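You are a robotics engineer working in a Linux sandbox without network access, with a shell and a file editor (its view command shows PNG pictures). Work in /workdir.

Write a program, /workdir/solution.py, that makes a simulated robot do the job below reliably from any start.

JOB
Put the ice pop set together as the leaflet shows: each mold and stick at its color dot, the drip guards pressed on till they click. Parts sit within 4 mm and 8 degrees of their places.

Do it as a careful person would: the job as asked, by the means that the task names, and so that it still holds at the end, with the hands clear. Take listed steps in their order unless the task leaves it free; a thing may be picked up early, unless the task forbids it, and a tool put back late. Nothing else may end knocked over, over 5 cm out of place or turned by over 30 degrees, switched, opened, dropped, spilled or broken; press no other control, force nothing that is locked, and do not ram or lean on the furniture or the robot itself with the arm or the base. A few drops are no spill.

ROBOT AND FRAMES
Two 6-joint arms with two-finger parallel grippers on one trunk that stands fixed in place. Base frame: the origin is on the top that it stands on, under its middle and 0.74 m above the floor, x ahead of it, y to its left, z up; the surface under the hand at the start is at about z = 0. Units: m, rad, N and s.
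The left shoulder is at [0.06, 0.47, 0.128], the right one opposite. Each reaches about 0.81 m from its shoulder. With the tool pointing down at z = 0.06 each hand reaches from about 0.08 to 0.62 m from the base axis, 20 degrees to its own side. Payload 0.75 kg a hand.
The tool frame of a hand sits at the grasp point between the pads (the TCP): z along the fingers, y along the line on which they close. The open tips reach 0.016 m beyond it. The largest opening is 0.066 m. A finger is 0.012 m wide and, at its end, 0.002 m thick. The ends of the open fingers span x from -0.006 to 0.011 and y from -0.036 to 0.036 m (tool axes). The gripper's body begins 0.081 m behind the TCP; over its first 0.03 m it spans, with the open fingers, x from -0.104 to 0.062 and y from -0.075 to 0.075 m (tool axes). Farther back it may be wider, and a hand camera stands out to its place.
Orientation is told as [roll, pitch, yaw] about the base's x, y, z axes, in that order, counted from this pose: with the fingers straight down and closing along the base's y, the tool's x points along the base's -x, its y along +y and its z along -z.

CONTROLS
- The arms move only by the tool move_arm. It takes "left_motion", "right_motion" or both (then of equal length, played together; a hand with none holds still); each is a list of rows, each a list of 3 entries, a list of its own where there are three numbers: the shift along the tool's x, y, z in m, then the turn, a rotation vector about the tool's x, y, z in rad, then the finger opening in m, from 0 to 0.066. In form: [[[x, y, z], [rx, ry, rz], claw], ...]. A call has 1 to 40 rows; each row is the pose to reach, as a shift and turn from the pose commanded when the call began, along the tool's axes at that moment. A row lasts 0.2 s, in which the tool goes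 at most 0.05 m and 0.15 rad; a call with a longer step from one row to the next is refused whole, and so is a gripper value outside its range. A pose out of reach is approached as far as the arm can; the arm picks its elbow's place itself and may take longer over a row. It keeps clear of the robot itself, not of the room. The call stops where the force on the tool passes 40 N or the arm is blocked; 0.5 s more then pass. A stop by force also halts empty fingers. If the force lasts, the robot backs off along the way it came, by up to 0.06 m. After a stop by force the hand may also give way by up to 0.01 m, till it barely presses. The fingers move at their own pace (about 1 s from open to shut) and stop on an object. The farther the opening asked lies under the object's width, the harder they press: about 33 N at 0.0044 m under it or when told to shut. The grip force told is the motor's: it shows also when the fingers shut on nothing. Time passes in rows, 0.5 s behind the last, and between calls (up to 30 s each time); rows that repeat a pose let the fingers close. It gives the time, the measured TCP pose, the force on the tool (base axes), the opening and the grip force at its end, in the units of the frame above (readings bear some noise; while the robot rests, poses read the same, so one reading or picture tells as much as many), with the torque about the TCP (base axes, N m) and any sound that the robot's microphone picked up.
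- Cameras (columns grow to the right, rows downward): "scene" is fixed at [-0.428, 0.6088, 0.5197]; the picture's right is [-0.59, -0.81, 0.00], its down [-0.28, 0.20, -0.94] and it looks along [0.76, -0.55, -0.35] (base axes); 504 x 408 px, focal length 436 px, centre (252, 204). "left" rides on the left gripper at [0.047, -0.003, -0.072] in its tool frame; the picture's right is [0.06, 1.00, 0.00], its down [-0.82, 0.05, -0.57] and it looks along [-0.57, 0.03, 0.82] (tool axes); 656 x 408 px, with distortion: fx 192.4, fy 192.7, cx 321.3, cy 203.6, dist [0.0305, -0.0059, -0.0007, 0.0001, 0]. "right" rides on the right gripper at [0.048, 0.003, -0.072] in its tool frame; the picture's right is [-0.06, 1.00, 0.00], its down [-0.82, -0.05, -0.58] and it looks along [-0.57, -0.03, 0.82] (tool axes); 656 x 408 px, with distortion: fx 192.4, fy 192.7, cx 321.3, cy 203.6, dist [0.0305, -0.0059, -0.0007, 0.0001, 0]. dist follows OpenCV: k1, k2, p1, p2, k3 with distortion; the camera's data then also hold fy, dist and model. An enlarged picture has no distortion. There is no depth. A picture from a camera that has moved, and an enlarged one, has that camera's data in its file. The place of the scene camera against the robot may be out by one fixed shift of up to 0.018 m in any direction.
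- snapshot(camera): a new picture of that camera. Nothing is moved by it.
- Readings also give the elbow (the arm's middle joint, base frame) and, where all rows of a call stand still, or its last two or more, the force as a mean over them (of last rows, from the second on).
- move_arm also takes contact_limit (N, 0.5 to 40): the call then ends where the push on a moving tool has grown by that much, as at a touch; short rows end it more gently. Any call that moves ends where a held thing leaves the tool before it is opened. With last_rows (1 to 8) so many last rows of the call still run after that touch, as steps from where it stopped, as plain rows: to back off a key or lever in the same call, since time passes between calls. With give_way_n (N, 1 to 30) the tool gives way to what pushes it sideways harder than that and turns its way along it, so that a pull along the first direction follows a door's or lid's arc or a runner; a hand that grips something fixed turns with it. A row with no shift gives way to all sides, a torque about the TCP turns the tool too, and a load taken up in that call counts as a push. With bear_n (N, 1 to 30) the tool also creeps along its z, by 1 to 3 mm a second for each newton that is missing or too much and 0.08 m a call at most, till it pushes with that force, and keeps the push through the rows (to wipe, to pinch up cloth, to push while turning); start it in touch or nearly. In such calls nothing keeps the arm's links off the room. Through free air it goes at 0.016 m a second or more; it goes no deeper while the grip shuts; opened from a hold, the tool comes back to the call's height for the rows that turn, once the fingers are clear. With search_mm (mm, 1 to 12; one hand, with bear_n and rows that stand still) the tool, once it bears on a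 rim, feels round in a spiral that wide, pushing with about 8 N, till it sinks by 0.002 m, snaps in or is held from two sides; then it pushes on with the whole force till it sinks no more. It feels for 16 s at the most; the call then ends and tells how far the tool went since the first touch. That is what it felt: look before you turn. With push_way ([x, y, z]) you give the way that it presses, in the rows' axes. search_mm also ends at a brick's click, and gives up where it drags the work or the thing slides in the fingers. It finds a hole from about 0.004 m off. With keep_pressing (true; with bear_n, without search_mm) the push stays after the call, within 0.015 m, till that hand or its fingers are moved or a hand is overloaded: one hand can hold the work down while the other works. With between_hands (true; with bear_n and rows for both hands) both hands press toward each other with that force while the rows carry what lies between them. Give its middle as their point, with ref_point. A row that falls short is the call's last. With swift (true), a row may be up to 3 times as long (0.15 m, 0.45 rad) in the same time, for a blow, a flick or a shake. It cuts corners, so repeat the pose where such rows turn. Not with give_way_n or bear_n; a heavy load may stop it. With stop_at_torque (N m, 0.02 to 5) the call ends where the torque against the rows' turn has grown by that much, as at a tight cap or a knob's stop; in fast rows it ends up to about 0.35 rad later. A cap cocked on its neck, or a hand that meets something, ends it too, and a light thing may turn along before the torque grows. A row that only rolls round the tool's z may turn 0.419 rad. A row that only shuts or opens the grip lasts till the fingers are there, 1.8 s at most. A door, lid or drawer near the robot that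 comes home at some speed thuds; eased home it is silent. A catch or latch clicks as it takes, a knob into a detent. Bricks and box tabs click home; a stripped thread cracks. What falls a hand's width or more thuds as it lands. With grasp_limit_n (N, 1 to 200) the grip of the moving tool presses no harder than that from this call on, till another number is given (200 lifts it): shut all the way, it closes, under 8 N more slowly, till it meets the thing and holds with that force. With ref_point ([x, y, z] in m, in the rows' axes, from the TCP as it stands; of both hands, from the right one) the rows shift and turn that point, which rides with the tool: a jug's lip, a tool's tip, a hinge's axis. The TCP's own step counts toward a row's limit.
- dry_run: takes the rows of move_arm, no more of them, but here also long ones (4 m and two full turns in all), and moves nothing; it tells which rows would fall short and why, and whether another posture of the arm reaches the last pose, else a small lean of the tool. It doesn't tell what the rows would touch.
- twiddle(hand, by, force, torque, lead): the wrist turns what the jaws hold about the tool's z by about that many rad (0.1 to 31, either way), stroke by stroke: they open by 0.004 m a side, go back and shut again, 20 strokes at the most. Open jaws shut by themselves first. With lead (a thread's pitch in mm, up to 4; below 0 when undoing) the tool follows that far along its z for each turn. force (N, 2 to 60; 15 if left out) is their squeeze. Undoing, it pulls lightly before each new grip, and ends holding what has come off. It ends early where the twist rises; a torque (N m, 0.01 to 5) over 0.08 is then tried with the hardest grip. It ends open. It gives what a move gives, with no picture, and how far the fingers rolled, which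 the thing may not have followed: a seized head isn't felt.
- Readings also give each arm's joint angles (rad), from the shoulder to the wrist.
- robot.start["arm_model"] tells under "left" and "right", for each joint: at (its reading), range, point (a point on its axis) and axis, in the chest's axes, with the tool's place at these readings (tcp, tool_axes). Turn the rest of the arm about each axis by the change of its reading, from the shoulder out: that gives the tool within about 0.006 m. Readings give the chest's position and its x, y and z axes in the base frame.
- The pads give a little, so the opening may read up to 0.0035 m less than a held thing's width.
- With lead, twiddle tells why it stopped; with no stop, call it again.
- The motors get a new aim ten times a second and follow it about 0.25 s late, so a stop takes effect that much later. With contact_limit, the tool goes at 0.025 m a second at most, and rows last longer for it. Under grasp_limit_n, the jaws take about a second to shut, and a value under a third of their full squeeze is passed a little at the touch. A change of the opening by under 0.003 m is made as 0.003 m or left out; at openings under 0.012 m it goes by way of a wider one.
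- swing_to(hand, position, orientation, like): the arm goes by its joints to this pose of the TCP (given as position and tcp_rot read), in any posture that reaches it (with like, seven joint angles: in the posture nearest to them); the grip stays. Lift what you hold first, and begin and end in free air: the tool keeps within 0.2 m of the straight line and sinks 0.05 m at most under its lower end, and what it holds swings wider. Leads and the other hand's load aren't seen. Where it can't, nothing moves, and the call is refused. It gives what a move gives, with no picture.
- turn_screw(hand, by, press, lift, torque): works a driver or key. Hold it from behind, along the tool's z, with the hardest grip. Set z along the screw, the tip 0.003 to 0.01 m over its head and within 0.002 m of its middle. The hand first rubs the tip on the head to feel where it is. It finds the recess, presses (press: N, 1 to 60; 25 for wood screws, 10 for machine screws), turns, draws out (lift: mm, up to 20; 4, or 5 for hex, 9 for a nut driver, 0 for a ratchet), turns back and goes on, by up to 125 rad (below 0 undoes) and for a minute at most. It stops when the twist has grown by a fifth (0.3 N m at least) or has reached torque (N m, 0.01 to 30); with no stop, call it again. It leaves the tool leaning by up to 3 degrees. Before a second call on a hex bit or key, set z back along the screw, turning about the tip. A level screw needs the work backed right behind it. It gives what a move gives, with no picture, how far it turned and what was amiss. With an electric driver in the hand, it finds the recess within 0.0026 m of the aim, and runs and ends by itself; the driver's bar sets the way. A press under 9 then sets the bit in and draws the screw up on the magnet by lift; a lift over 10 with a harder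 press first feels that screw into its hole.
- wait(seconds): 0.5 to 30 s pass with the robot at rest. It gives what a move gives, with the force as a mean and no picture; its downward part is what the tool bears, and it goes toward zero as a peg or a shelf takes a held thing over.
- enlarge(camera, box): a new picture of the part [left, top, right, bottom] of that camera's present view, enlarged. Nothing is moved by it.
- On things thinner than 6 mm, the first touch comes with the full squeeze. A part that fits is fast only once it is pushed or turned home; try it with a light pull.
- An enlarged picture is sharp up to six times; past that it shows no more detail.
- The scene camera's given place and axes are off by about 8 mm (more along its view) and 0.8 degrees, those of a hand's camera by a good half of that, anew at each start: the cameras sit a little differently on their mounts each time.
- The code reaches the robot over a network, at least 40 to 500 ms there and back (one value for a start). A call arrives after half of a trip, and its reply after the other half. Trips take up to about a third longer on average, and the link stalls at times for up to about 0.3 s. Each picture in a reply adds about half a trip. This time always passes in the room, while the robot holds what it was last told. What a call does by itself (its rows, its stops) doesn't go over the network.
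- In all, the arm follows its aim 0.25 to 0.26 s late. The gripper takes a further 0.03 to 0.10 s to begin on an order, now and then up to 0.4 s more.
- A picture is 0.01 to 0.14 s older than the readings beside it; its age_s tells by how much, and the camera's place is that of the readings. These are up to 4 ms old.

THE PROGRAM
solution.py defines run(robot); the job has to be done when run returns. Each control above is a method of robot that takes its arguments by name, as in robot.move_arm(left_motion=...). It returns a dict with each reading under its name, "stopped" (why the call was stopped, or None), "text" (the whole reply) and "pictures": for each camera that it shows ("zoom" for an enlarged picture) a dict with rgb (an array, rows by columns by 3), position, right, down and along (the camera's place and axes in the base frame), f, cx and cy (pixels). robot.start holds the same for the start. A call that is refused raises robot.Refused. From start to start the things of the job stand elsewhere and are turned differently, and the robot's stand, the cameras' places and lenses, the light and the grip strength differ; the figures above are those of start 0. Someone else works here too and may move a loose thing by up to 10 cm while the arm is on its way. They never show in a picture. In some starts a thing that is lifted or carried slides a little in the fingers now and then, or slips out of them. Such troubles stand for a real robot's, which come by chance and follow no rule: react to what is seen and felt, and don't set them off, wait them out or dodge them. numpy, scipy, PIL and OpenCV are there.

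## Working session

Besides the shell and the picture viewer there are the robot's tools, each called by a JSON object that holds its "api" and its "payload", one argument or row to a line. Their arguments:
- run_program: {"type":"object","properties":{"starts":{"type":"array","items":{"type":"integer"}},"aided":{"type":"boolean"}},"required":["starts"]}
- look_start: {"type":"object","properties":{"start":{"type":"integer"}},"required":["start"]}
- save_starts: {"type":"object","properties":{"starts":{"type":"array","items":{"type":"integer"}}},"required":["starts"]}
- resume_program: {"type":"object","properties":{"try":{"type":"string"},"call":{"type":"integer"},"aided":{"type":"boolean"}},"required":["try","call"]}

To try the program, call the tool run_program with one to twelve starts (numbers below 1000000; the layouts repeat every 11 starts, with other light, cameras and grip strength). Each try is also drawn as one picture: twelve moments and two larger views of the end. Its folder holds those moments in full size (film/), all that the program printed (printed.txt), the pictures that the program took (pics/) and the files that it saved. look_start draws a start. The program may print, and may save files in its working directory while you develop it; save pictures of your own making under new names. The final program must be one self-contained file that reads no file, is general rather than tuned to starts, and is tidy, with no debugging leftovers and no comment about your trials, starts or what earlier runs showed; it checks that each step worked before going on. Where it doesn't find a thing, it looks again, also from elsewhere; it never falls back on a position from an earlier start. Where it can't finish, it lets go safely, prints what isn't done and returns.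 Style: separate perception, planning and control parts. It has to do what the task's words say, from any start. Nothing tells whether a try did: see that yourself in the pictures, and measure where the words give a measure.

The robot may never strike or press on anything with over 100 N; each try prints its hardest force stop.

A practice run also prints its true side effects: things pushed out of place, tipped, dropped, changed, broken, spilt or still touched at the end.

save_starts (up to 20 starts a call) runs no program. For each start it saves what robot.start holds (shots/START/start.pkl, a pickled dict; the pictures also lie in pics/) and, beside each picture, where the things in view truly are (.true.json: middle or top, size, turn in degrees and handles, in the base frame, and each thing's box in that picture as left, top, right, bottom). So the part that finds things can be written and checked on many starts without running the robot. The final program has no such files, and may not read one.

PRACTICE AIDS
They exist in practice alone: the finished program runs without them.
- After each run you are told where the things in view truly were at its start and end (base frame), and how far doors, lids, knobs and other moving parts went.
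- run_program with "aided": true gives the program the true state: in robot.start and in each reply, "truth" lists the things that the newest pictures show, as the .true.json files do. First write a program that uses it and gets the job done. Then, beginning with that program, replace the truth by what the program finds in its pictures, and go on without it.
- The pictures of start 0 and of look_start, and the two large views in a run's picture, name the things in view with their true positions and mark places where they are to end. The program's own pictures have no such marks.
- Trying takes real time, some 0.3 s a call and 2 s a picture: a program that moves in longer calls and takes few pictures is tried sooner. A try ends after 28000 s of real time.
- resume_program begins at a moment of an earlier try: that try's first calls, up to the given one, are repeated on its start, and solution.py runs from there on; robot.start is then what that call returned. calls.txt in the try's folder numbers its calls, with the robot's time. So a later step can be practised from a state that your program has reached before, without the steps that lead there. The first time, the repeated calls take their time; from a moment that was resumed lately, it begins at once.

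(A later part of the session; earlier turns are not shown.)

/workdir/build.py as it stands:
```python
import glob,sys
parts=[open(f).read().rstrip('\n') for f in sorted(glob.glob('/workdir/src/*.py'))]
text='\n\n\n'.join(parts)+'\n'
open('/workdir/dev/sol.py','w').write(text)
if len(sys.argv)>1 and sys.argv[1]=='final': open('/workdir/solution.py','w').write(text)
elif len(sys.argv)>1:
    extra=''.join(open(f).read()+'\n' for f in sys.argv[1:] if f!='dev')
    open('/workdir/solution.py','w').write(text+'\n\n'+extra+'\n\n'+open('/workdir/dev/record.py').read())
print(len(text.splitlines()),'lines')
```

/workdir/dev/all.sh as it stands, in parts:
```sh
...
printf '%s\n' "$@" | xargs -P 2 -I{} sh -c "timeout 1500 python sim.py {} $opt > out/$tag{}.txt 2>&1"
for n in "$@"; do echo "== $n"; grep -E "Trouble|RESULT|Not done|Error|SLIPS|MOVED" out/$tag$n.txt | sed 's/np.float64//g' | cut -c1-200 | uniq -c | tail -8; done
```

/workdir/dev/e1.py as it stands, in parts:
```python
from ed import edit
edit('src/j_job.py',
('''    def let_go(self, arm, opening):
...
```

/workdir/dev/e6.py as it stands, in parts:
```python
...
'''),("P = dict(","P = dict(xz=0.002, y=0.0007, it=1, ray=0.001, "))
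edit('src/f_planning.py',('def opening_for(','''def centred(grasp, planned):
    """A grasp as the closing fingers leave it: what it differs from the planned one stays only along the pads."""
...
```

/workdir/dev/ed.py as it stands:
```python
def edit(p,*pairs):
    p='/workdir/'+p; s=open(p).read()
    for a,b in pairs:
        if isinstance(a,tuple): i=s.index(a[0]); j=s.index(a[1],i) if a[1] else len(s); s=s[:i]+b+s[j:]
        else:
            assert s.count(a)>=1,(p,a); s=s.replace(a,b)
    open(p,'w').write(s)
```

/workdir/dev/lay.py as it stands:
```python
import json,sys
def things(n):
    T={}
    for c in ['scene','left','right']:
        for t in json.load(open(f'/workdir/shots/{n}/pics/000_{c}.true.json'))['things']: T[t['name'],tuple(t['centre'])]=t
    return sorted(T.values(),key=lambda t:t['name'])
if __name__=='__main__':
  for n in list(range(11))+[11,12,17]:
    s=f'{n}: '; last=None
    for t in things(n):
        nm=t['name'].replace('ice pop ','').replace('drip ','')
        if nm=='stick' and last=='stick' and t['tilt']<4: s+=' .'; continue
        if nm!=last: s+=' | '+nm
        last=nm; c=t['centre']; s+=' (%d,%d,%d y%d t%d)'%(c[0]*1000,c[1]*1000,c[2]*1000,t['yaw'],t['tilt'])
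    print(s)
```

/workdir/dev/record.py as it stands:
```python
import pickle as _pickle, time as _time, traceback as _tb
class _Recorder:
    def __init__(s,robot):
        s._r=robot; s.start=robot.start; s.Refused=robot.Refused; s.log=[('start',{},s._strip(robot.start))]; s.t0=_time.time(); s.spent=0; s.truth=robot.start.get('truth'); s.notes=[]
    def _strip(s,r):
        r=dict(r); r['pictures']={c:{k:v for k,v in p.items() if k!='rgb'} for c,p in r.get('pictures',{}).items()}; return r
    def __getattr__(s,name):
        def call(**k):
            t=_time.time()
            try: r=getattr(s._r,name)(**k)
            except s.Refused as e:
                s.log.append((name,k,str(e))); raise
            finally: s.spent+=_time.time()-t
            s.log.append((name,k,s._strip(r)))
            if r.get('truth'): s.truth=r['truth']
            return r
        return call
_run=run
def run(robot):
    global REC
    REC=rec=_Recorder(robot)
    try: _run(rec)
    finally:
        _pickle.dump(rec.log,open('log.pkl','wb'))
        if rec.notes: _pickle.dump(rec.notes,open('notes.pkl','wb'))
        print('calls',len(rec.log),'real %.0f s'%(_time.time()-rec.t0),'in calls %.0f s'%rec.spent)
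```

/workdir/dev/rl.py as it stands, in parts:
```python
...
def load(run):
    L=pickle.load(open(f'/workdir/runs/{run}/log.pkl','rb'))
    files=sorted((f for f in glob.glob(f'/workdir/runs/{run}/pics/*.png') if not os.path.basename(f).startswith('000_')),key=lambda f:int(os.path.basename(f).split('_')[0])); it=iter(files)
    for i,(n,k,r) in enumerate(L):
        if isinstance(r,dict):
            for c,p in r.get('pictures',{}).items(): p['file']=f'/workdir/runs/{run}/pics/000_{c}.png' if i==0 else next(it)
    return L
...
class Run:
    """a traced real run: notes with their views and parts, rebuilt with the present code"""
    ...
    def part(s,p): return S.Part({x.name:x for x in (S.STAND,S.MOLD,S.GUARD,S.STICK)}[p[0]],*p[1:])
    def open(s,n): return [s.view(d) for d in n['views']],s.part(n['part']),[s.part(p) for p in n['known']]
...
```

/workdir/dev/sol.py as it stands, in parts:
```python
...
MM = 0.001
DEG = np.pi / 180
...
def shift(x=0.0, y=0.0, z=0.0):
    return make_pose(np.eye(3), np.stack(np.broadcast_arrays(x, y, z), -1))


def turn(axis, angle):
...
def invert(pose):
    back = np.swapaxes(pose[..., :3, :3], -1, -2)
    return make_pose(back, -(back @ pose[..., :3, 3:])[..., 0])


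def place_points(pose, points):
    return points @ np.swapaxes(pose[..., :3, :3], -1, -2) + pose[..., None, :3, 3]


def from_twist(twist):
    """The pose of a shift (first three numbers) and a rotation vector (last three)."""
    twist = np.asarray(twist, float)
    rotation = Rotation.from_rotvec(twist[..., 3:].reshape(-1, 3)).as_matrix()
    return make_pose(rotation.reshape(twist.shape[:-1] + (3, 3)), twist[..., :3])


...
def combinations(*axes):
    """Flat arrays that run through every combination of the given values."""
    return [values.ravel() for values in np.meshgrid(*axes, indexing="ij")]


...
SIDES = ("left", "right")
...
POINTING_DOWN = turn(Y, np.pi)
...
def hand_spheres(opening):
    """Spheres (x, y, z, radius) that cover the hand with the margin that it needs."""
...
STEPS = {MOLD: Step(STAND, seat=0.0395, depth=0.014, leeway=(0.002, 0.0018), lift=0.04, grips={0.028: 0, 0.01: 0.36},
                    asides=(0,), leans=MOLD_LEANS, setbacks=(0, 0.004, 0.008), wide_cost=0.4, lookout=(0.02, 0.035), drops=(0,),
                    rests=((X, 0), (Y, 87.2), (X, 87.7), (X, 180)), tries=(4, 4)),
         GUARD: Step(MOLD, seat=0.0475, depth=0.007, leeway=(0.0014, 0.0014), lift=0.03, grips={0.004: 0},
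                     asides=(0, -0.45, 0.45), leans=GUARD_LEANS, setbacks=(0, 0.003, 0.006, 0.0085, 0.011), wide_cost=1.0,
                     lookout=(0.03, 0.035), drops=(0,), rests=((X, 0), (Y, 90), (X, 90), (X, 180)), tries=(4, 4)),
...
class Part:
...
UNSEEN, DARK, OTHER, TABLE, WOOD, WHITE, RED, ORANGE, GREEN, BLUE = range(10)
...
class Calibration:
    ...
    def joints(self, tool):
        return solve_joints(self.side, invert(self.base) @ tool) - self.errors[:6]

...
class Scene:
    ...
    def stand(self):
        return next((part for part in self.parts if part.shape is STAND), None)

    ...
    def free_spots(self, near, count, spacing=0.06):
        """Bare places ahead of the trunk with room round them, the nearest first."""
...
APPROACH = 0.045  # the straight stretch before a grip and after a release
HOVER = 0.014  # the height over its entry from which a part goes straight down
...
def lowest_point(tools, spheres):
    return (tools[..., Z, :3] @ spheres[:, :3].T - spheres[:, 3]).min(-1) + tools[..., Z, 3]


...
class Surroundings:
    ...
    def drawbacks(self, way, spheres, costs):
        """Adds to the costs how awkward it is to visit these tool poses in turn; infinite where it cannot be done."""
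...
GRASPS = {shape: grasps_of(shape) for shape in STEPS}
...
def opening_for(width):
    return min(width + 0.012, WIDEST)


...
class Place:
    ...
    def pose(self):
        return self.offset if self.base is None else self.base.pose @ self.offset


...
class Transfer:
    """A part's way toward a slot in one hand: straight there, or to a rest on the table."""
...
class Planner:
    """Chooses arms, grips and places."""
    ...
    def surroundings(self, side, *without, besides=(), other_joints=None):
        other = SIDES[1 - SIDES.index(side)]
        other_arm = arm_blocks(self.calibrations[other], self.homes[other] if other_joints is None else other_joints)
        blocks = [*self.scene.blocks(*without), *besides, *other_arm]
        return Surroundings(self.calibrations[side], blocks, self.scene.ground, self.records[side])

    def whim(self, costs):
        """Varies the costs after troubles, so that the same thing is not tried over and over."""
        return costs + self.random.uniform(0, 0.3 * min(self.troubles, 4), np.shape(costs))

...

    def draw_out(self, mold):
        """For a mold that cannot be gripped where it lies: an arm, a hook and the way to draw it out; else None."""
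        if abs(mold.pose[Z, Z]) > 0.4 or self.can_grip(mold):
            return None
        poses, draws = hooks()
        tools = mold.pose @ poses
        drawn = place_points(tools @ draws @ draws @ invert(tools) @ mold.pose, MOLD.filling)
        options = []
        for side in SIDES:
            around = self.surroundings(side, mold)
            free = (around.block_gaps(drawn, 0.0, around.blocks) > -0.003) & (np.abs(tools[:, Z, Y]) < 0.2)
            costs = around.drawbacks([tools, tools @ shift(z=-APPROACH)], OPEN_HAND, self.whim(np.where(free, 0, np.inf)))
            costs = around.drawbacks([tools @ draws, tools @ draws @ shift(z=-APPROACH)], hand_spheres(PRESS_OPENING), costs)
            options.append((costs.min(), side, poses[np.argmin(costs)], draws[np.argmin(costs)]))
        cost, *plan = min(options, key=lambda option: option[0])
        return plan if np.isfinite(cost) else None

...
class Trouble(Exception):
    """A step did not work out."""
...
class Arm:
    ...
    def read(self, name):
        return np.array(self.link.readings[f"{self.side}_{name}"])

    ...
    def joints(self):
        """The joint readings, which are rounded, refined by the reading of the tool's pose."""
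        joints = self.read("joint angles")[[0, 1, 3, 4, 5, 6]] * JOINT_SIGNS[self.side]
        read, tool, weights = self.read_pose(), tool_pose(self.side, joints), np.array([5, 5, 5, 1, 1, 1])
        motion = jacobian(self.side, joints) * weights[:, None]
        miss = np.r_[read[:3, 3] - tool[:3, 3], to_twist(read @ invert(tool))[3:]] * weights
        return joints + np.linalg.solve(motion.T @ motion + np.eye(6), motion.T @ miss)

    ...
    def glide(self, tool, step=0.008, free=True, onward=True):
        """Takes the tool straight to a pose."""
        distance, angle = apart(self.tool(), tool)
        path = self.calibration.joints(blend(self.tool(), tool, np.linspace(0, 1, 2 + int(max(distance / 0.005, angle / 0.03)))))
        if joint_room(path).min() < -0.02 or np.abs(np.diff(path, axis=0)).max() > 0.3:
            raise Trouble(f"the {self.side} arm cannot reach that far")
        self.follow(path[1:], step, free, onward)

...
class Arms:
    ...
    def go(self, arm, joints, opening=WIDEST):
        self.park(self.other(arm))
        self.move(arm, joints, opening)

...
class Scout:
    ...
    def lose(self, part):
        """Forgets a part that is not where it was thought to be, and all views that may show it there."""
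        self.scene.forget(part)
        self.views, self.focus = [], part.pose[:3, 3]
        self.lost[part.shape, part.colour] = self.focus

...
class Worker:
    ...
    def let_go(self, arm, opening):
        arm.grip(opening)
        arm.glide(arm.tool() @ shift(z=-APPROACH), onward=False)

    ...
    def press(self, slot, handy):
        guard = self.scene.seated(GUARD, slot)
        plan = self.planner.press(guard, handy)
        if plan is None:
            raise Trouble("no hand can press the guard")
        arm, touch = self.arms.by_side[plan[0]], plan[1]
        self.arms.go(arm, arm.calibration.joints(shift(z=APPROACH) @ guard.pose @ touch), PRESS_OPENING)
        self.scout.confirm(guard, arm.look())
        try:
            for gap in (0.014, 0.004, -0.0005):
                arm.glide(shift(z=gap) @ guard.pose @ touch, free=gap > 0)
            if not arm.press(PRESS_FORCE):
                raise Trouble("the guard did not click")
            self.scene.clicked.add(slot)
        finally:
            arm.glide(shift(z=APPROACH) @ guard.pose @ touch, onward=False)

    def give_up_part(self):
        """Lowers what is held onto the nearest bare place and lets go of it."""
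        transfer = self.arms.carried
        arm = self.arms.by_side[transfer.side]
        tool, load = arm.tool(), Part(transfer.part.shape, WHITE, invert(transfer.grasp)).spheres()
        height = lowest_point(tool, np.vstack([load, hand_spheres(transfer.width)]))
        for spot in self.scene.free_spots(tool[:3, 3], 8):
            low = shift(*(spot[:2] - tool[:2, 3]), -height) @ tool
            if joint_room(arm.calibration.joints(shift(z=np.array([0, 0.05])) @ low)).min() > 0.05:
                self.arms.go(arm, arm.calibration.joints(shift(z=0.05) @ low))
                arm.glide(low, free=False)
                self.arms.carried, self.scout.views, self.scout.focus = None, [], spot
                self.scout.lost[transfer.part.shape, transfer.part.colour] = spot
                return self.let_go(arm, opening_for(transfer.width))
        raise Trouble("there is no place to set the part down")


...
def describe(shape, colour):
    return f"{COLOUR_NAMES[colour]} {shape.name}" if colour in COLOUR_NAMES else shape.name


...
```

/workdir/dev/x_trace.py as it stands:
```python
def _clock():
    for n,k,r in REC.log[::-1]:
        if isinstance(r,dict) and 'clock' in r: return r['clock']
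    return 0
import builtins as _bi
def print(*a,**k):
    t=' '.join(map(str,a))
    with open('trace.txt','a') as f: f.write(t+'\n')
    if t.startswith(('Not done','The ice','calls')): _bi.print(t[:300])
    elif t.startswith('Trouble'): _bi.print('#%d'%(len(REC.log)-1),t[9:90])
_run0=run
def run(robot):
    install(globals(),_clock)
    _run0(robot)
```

View /workdir/pics/a.png

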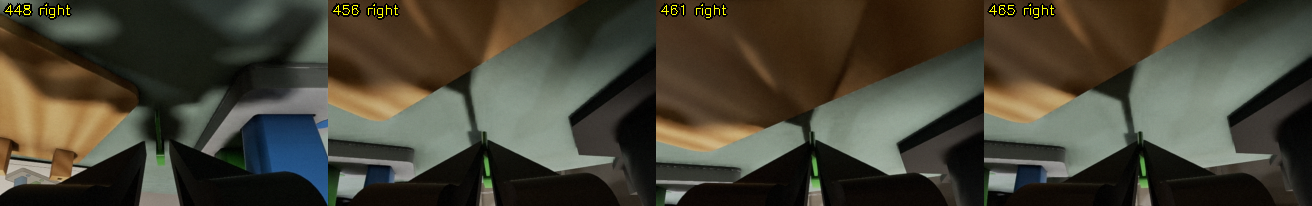

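```bash
cd /workdir/dev && export OMP_NUM_THREADS=1 && python - <<'E'
from ed import edit
edit('src/f_planning.py',
("""    def draw_out(self, mold):
""","""    def last_place(self, transfer, near):
        \"\"\"For a held part that has no proper place: a tool pose that has it as low over bare table as can be; or None.\"\"\"
        held = Part(transfer.part.shape, WHITE, invert(transfer.grasp))
        spheres = np.vstack([held.spheres(), hand_spheres(opening_for(transfer.width))])
        heading, lean = combinations(np.arange(0, 360, 30) * DEG, np.arange(-60, 61, 15) * DEG)
        tools = turn(Z, heading) @ turn(Y, lean) @ POINTING_DOWN
        tools = shift(*-(tools @ held.pose)[:, :2, 3].T, MM - lowest_point(tools, spheres)) @ tools
        tools = (shift(*self.scene.free_spots(near, 12).T)[:, None] @ tools).reshape(-1, 4, 4)
        around, costs = self.surroundings(transfer.side), self.whim(40 * (tools @ held.pose)[:, Z, 3])
        for way in ([tools, tools @ shift(z=-APPROACH)], [shift(z=HOVER) @ tools, shift(z=APPROACH) @ tools]):
            costs = around.drawbacks(way, spheres, costs)
        return tools[np.argmin(costs)] if np.isfinite(costs).any() else None

    def draw_out(self, mold):
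"""))
s=open('../src/j_job.py').read()
a=s.index('    def give_up_part(self):'); b=s.index('\n\nPRESS_FORCE')
edit('src/j_job.py',(s[a:b],'''    def give_up_part(self):
        """Lowers what is held onto a bare place nearby and lets go of it."""
        transfer = self.arms.carried
        arm = self.arms.by_side[transfer.side]
        tool = self.planner.last_place(transfer, arm.tool()[:3, 3])
        if tool is None:
            raise Trouble("there is no place to set the part down")
        self.arms.go(arm, arm.calibration.joints(shift(z=APPROACH) @ tool))
        arm.glide(tool, free=False)
        transfer.part.pose, self.arms.carried = tool @ invert(transfer.grasp), None
        self.scout.lose(transfer.part)
        self.let_go(arm, opening_for(transfer.width))
'''))
E
cd .. && python build.py && cd dev && cat > t121.py <<'E'
"""last_place for random grasps in all layouts, and the real case of 032_start120"""
import rl,state,drops,numpy as np,time
from sol import *
np.set_printoptions(precision=3,suppress=True,linewidth=200)
rng=np.random.default_rng(0)
R=rl.Run('032_start120'); L=rl.load('032_start120')
for run,c in drops.RUNS:
    job=state.load(run,int(c)); out=[]; t0=time.time()
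    for shape in STEPS:
        for side in SIDES:
            w,g,_=GRASPS[shape][rng.integers(len(GRASPS[shape]))]; g=g[rng.integers(len(g))]@from_twist(rng.normal(0,1,6)*[.003,0,.003,0,.1,0])
            t=Transfer(Part(shape,WHITE,np.eye(4)),0,side,w,g,None,0); near=job.scene.stand.pose[:3,3]+(0,0,.1)
            T=job.planner.last_place(t,near)
            if T is None: out.append('NONE'); continue
            P=T@invert(g); out.append('%s%.0f/%.0f'%(shape.name[0],P[2,3]*1e3,place_points(P,shape.corners)[:,2].min()*1e3))
    print(run,out,'%.1fs'%((time.time()-t0)/6),flush=True)
job.scene.ground.bare[:]=0; print('no spots:',job.planner.last_place(t,near))
E
python t121.py
```

```text
2430 lines
027_start34 ['m23/7', 'm18/6', 'd22/3', 'd29/3', 's10/3', 's12/3'] 0.3s
027_start35 ['m49/5', 'm50/3', 'd17/3', 'd15/3', 's9/3', 's13/3'] 0.3s
027_start36 ['m19/7', 'm53/5', 'd23/3', 'd29/3', 's58/4', 's13/4'] 0.3s
027_start37 ['m29/5', 'm53/4', 'd22/3', 'd21/3', 's18/4', 's10/3'] 0.3s
027_start38 ['m49/4', 'm24/7', 'd24/3', 'd20/3', 's21/5', 's11/3'] 0.3s
027_start39 ['m54/5', 'm33/7', 'd18/3', 'd15/3', 's19/3', 's13/8'] 0.3s
027_start40 ['m31/7', 'm19/3', 'd17/3', 'd31/3', 's17/3', 's12/3'] 0.3s
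027_start41 ['m53/5', 'm28/3', 'd18/3', 'd24/3', 's30/3', 's16/3'] 0.3s
027_start42 ['m31/7', 'm17/3', 'd32/3', 'd13/3', 's7/3', 's19/3'] 0.3s
027_start43 ['m51/3', 'm49/5', 'd22/3', 'd21/3', 's12/3', 's13/3'] 0.3s
027_start44 ['m54/5', 'm18/3', 'd17/3', 'd23/3', 's10/3', 's19/4'] 0.3s
no spots: None
```

```bash
cd /workdir && cat > dev/x_giveup.py <<'E'
def _install_giveups(robot):
    rng=np.random.default_rng(1+int(abs(robot.start['left_position'][0])*1e4+abs(robot.start['right_position'][1])*1e7+robot.start['pictures']['scene']['rgb'].sum()))
    todo={sh:int(rng.integers(1,5)) for sh in STEPS if rng.random()<.7}; count={}; old=Planner.place_for
    def place_for(s,t,seat_allowed):
        sh=t.part.shape
        if t.attempts==1:
            count[sh]=count.get(sh,0)+1
            if count[sh]==todo.get(sh):
                print('Trouble: INJECTED no place for',describe(sh,t.part.colour)); return None
        return old(s,t,seat_allowed)
    Planner.place_for=place_for
_run0=run
def run(robot):
    if KEY(robot)!=KEY120: _install_giveups(robot); globals()['DROP_P']=(0,0,.5)
    _run0(robot)
KEY=lambda robot:int(robot.start['pictures']['scene']['rgb'].sum())
E
cd dev && python - <<'E'
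import rl,cv2,glob
f=sorted(glob.glob('/workdir/runs/032_start120/pics/*scene*.png'))[0]
k=int(cv2.imread(f).sum()); print(f,k)
open('x_giveup.py','a').write('KEY120=%d\n'%k)
E
cat ../mk.sh; grep -n "argv\|^import\|^from" sim.py | head -20; ls ../runs/032_start120/pics | head -5
```

```text
/workdir/runs/032_start120/pics/000_scene.png 68938505
#!/bin/bash
# traced dev build
cd /workdir; python build.py dev dev/trace_hooks.py dev/x_trace.py "$@"
2:import pickle, sys, time, numpy as np, cv2, sol as S
3:from sol import shift, turn, invert, X, Y, Z, MM, DEG, place_points, length
4:from lay import things
5:from scipy.spatial import ConvexHull
6:from scipy.spatial.transform import Rotation
164:    sim=Sim(int(sys.argv[1]),**{a.split('=')[0]:eval(a.split('=')[1]) for a in sys.argv[2:]}); t=time.time(); trace_hooks.install(S,lambda:sim.clock)
000_left.json
000_left.png
000_right.json
000_right.png
000_scene.json
```

```bash
cd /workdir/dev && export OMP_NUM_THREADS=1 && grep -n "_run0\|KEY" record.py trace_hooks.py x_trace.py x_drop.py; sed -n 160,185p sim.py | cut -c1-250
```

```text
x_trace.py:11:_run0=run
x_trace.py:14:    _run0(robot)
                i=np.argmin(np.abs(S.SLOT_X-(invert(s.stand.pose)@p.pose)[0,3])); good+=(p in s.clicked) if p.shape is S.GUARD else p.colour==s.dots[i]
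        return 'RESULT good %d/12 clock %.0f pics %d calls %d hits %s'%(good,s.clock,s.pics,s.calls,{k:round(v*1000,1) for k,v in s.hits.items() if v<-.0003})
if __name__=='__main__':
    import trace_hooks
    sim=Sim(int(sys.argv[1]),**{a.split('=')[0]:eval(a.split('=')[1]) for a in sys.argv[2:]}); t=time.time(); trace_hooks.install(S,lambda:sim.clock)
    try: S.run(sim)
    finally:
        print(sim.report(),'real %.0f s (sim %.0f)'%(time.time()-t,sim.spent)); from plot import grid
        grid([cv2.resize(i,None,fx=.55,fy=.55) for i in sim.last],4,'/workdir/pics/sim.png')
```

```bash
cd /workdir/dev && export OMP_NUM_THREADS=1 && sed -i 's/_run0/_run2/g' x_giveup.py && cat > t122.py <<'E'
import sys,runpy,numpy as np,sol as S
count={}; old=S.Planner.place_for
def place_for(s,t,seat_allowed):
    sh=t.part.shape
    if t.attempts==1:
        count[sh]=count.get(sh,0)+1
        if count[sh]==2: print('Trouble: INJECTED no place for',S.describe(sh,t.part.colour)); return None
    return old(s,t,seat_allowed)
S.Planner.place_for=place_for
runpy.run_path('sim.py',run_name='__main__')
E
(timeout 560 python t122.py 1 > out/gu1.txt 2>&1 & timeout 560 python t122.py 4 > out/gu4.txt 2>&1; wait); for n in 1 4; do echo == $n; grep -E "Trouble|RESULT|Not done|Error|SLIPS|MOVED|put together" out/gu$n.txt | sed 's/np.float64//g' | cut -c1-200 | uniq -c | tail; done
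```

```text
== 1
      1 Trouble: INJECTED no place for orange mold
      1 Trouble: INJECTED no place for drip guard
      1 Trouble: INJECTED no place for orange stick
      1 The ice pop set is put together.
      1 RESULT good 12/12 clock 1227 pics 131 calls 352 hits {'left load table': (-0.5)} real 176 s (sim 22)
== 4
      1 Trouble: INJECTED no place for green mold
      1 Trouble: INJECTED no place for drip guard
      1 Trouble: INJECTED no place for orange stick
      1 The ice pop set is put together.
      1 RESULT good 12/12 clock 1213 pics 123 calls 340 hits {'left load stand': (-8.6)} real 160 s (sim 22)
```

```bash
cd /workdir/dev && grep -n "hits" sim.py | cut -c1-330; grep -n -i -B6 -A14 "INJECTED no place for green mold" out/gu4.txt | cut -c1-200; grep -n -i "hit" out/gu4.txt | head | cut -c1-200; grep -h RESULT out/*4.txt | cut -c1-160 | tail -8
```

```text
45:        s.clock=0; s.pics=0; s.calls=0; s.hits={}; s.clicked=set(); s.force={h:0 for h in S.SIDES}; s.moved=0; s.spent=0; s.last=[]
62:        if d<-.0003 and d<s.hits.get(what,0)-.001: s.say('HIT',what,'%.1f mm'%(d*1000))
63:        s.hits[what]=min(d,s.hits.get(what,0))
161:        return 'RESULT good %d/12 clock %.0f pics %d calls %d hits %s'%(good,s.clock,s.pics,s.calls,{k:round(v*1000,1) for k,v in s.hits.items() if v<-.0003})
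46-   [sim  341] seated red mold [0.1 0.4 0.1] tilt 0.1
47- 347   refit stand q0.95 f0.97 a0.45 c1.00 n134 d 0.1 -0.2 0.1 deg 0.1 0.1 -0.1 
48- 347   refit red mold q0.76 f0.93 a0.69 c1.00 n117 d -0.8 0.0 -0.2 deg -0.1 0.1 0.1 
49- 347 plan green mold slot 2 left w28 grasp-tilt 0 cost 0.0  
50- 354   refit green mold q0.97 f0.99 a0.74 c1.00 n119 d -0.7 -0.4 0.4 deg 0.0 0.2 -0.0 
51-   [sim  360] left grips green mold [0.272 0.276 0.053] w 25 off 0.0 lean 0
52:Trouble: INJECTED no place for green mold
53-   [sim  374] rested green mold [0.32  0.379 0.048] low 3.4 tilt 0
54- 387 identify green mold at 319 379 44: 320 381 44 tilt 0 q0.95 f1.00 a0.83 c0.96 n264 views 2 (2.7s)
55- 387 plan blue mold slot 3 left w28 grasp-tilt 0 cost 0.0  
56- 398   refit blue mold q0.98 f0.99 a0.74 c1.00 n120 d -0.1 0.7 0.3 deg 0.1 0.0 0.1 
57-   [sim  405] left grips blue mold [0.192 0.205 0.053] w 25 off 0.0 lean 0
58- 415   in hand q0.96 f0.99 a0.70 c1.00 n139 d 0.1 -0.3 0.5 deg -0.1 -0.0 0.5 
59- 415   refit stand q0.93 f0.96 a0.67 c1.00 n372 d 0.1 -0.0 0.1 deg 0.1 -0.0 -0.0 
60- 425   in hand q0.96 f0.99 a0.70 c0.98 n140 d 0.0 -0.0 -0.0 deg -0.0 -0.0 0.1 
61- 425   refit stand q0.96 f0.94 a0.60 c1.00 n288 d 0.0 -0.0 -0.0 deg 0.1 0.0 0.0 
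62- 432   in hand q0.96 f0.99 a0.67 c0.98 n123 d 0.0 -0.0 0.0 deg -0.0 -0.0 0.0 
63-   [sim  432] seated blue mold [-0.1 -0.   0.2] tilt 0.1
64- 438   refit stand q0.90 f0.96 a0.67 c1.00 n320 d -0.0 0.0 0.0 deg 0.1 -0.0 -0.0 
65- 438   refit blue mold q0.92 f0.99 a0.74 c1.00 n112 d -0.0 0.1 -0.5 deg 0.0 -0.0 -0.0 
66- 438 plan green mold slot 2 left w28 grasp-tilt 0 cost 0.1  
80:   [sim  506] HIT left load stand -7.8 mm
234:RESULT good 12/12 clock 1213 pics 123 calls 340 hits {'left load stand': np.float64(-8.6)} real 160 s (sim 22)
RESULT good 12/12 clock 1054 pics 113 calls 295 hits {'left load table': np.float64(-0.3), 'left load stand': np.float64(-8.6)} real 106 s (sim 19)
RESULT good 12/12 clock 1213 pics 123 calls 340 hits {'left load stand': np.float64(-8.6)} real 160 s (sim 22)
```

```bash
cd /workdir/dev && sed -n 74,96p out/gu4.txt | cut -c1-200; sed -n 56,84p sim.py | cut -c1-260
```

```text
   [sim  481] seated green mold [ 0.3 -0.1  0.1] tilt 0.1
 487   refit stand q0.89 f0.95 a0.65 c1.00 n318 d -0.0 -0.1 0.2 deg -0.0 0.0 -0.0 
 487   refit green mold q0.93 f0.99 a0.74 c1.00 n112 d 0.0 0.6 -0.6 deg 0.3 0.0 0.0 
 487 plan orange mold slot 1 left w50 grasp-tilt 42 cost 3.5 via 135 75 44 
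 500   refit orange mold q0.89 f0.99 a0.74 c1.00 n129 d 0.1 -0.3 0.3 deg 0.0 0.3 -0.1 
   [sim  506] left grips orange mold [0.238 0.081 0.026] w 48 off 0.5 lean 26
   [sim  506] HIT left load stand -7.8 mm
 519   in hand q0.93 f0.99 a0.74 c1.00 n188 d -0.4 -0.5 0.2 deg -0.4 -0.2 0.3 
 529   in hand q0.95 f0.99 a0.74 c1.00 n191 d -0.1 0.0 0.1 deg -0.0 -0.1 0.0 
 533   in hand q0.94 f0.99 a0.74 c1.00 n189 d 0.0 0.0 -0.0 deg -0.0 0.0 -0.0 
   [sim  533] rested orange mold [0.135 0.074 0.044] low 0.1 tilt 0
 540   refit orange mold q0.92 f0.99 a0.74 c1.00 n143 d 0.3 -0.0 -0.4 deg -0.0 0.0 -0.1 
 540 plan orange mold slot 1 right w28 grasp-tilt 0 cost 0.3  
 553   refit orange mold q0.96 f0.99 a0.74 c1.00 n116 d -0.8 0.2 -0.4 deg 0.0 -0.0 0.1 
   [sim  559] right grips orange mold [0.135 0.074 0.044] w 26 off 0.3 lean 0
 572   in hand q0.96 f0.99 a0.71 c0.99 n158 d 0.1 -0.2 0.6 deg 0.2 -0.0 0.4 
 572   refit stand q0.93 f0.95 a0.64 c1.00 n317 d 0.0 0.2 -0.2 deg 0.1 0.0 0.1 
 582   in hand q0.96 f0.99 a0.71 c0.99 n158 d 0.0 -0.0 0.0 deg -0.0 -0.0 -0.0 
 582   refit stand q0.93 f0.94 a0.58 c1.00 n264 d 0.0 0.0 -0.2 deg 0.1 0.1 -0.0 
 589   in hand q0.96 f0.99 a0.66 c0.99 n141 d -0.0 -0.0 0.0 deg 0.0 0.0 0.0 
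   [sim  589] seated orange mold [-0.1 -0.2  0.3] tilt 0.1
 595   refit stand q0.88 f0.94 a0.60 c1.00 n275 d 0.0 -0.0 -0.2 deg 0.1 -0.0 -0.0 
 595   refit orange mold q0.92 f0.99 a0.74 c1.00 n111 d -0.1 0.3 -0.9 deg 0.3 -0.0 0.0 
        if not np.all((c>np.array([-3.05,-1.81,.03,-3.05,-1.83,-3.05]))&(c<np.array([3.05,1.22,3.1,3.05,2.199,3.05]))): s.say('limit',c,s.q[h]); return False
        if min(b.distance(place_points(T,S.HAND_HULL)).min() for b in S.KEEP_OUT[3:])<-.005: s.say('keepout',T[:3,3]); return False
        g=S.gravity_load(h,s.q[h]); half=1e-3*(np.array([2.4,8,6,1.7,2.2,3])+np.array([0,1.5,0,0,0,0])*np.abs(g)); c=c-1e-3*(np.array([0,-2,-3,0,1,0])+np.array([0,-3.6,0,-14,-2,0])*g)
        s.slack[h]=np.clip(s.slack[h],c-half,c+half); s.q[h]=s.slack[h]+s.rng.normal(0,2e-4,6); s.force[h]=0; return True
    def tool(s,h): return s.cal[h].tool(s.q[h])
    def hit(s,what,d):
        if d<-.0003 and d<s.hits.get(what,0)-.001: s.say('HIT',what,'%.1f mm'%(d*1000))
        s.hits[what]=min(d,s.hits.get(what,0))
    def collide(s,h):
        T=s.tool(h); sp=S.hand_spheres(s.open[h]); H=place_points(T,sp[:,:3]); held=s.held[h] and s.held[h][0]; sets=[('hand',H)]
        if held: held.pose=T@s.held[h][1]; sets.append(('load',place_points(held.pose,np.vstack([held.shape.filling,held.shape.corners[::4]]))))
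        o=[x for x in S.SIDES if x!=h][0]; heard=''
        for nm,P in sets:
            s.hit(f'{h} {nm} table',P[:,2].min()); s.hit(f'{h} {nm} wall',(.81-place_points(invert(s.room),P)[:,0]).min())
            L=s.solids[-1]; s.hit(f'{h} {nm} leaflet',(place_points(invert(L[0]),P)@L[2][:,:3].T+L[2][:,3]).max(1).min())
            for i,b in enumerate([b for b,c in s.fixed]+S.arm_blocks(s.cal[o],s.q[o])):
                if nm=='load' and length(held.pose[:2,3]-s.held[h][2][:2])<.004: continue
                if length(b.pose[:3,3]-T[:3,3])<.3+length(b.half): s.hit(f'{h} {nm} block{i}',b.distance(P).min())
            for p in s.parts:
                if p is held or length(p.pose[:3,3]-T[:3,3])>.3: continue
                Q=place_points(invert(p.pose),P)
                if nm=='load':
                    if p.shape is S.STAND and held.shape is S.MOLD: Q=Q[~np.any([inrect(Q-(x,S.SLOT_Y,0),.012,.023,.002) for x in S.SLOT_X],0)]
                    if p.shape is S.MOLD: Q=Q[~inrect(Q,.012,.023,.002)]
                    if p.shape is S.GUARD: Q=Q[~(inrect(Q,.0027,.0072,1e-4)|(inrect(Q,.0156,.0266,.004)&(Q[:,2]>.0005)))]
                elif p.shape is S.GUARD and not held and s.open[h]<.015 and p.pose[2,2]>.9 and p.pose[2,3]>.08:
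                    ins=inrect(Q,.0156,.0266,.004); d=S.TRAY_FLOOR-Q[ins,2].min(initial=1); Q=Q[~ins]
                    if d>0:
                        J=S.jacobian(h,s.q[h],(S.tool_pose(h,s.q[h])@S.TIPS)[:3,3])[2]; F=d/(J@(J/S.Arm.STIFFNESS)); s.q[h]=s.q[h]+J/S.Arm.STIFFNESS*F; s.force[h]=F
```

```bash
cd /workdir && cp -r src src_033 && ./mk.sh dev/x_drop.py dev/x_giveup.py && python -m py_compile solution.py
```

```text
2430 lines
```

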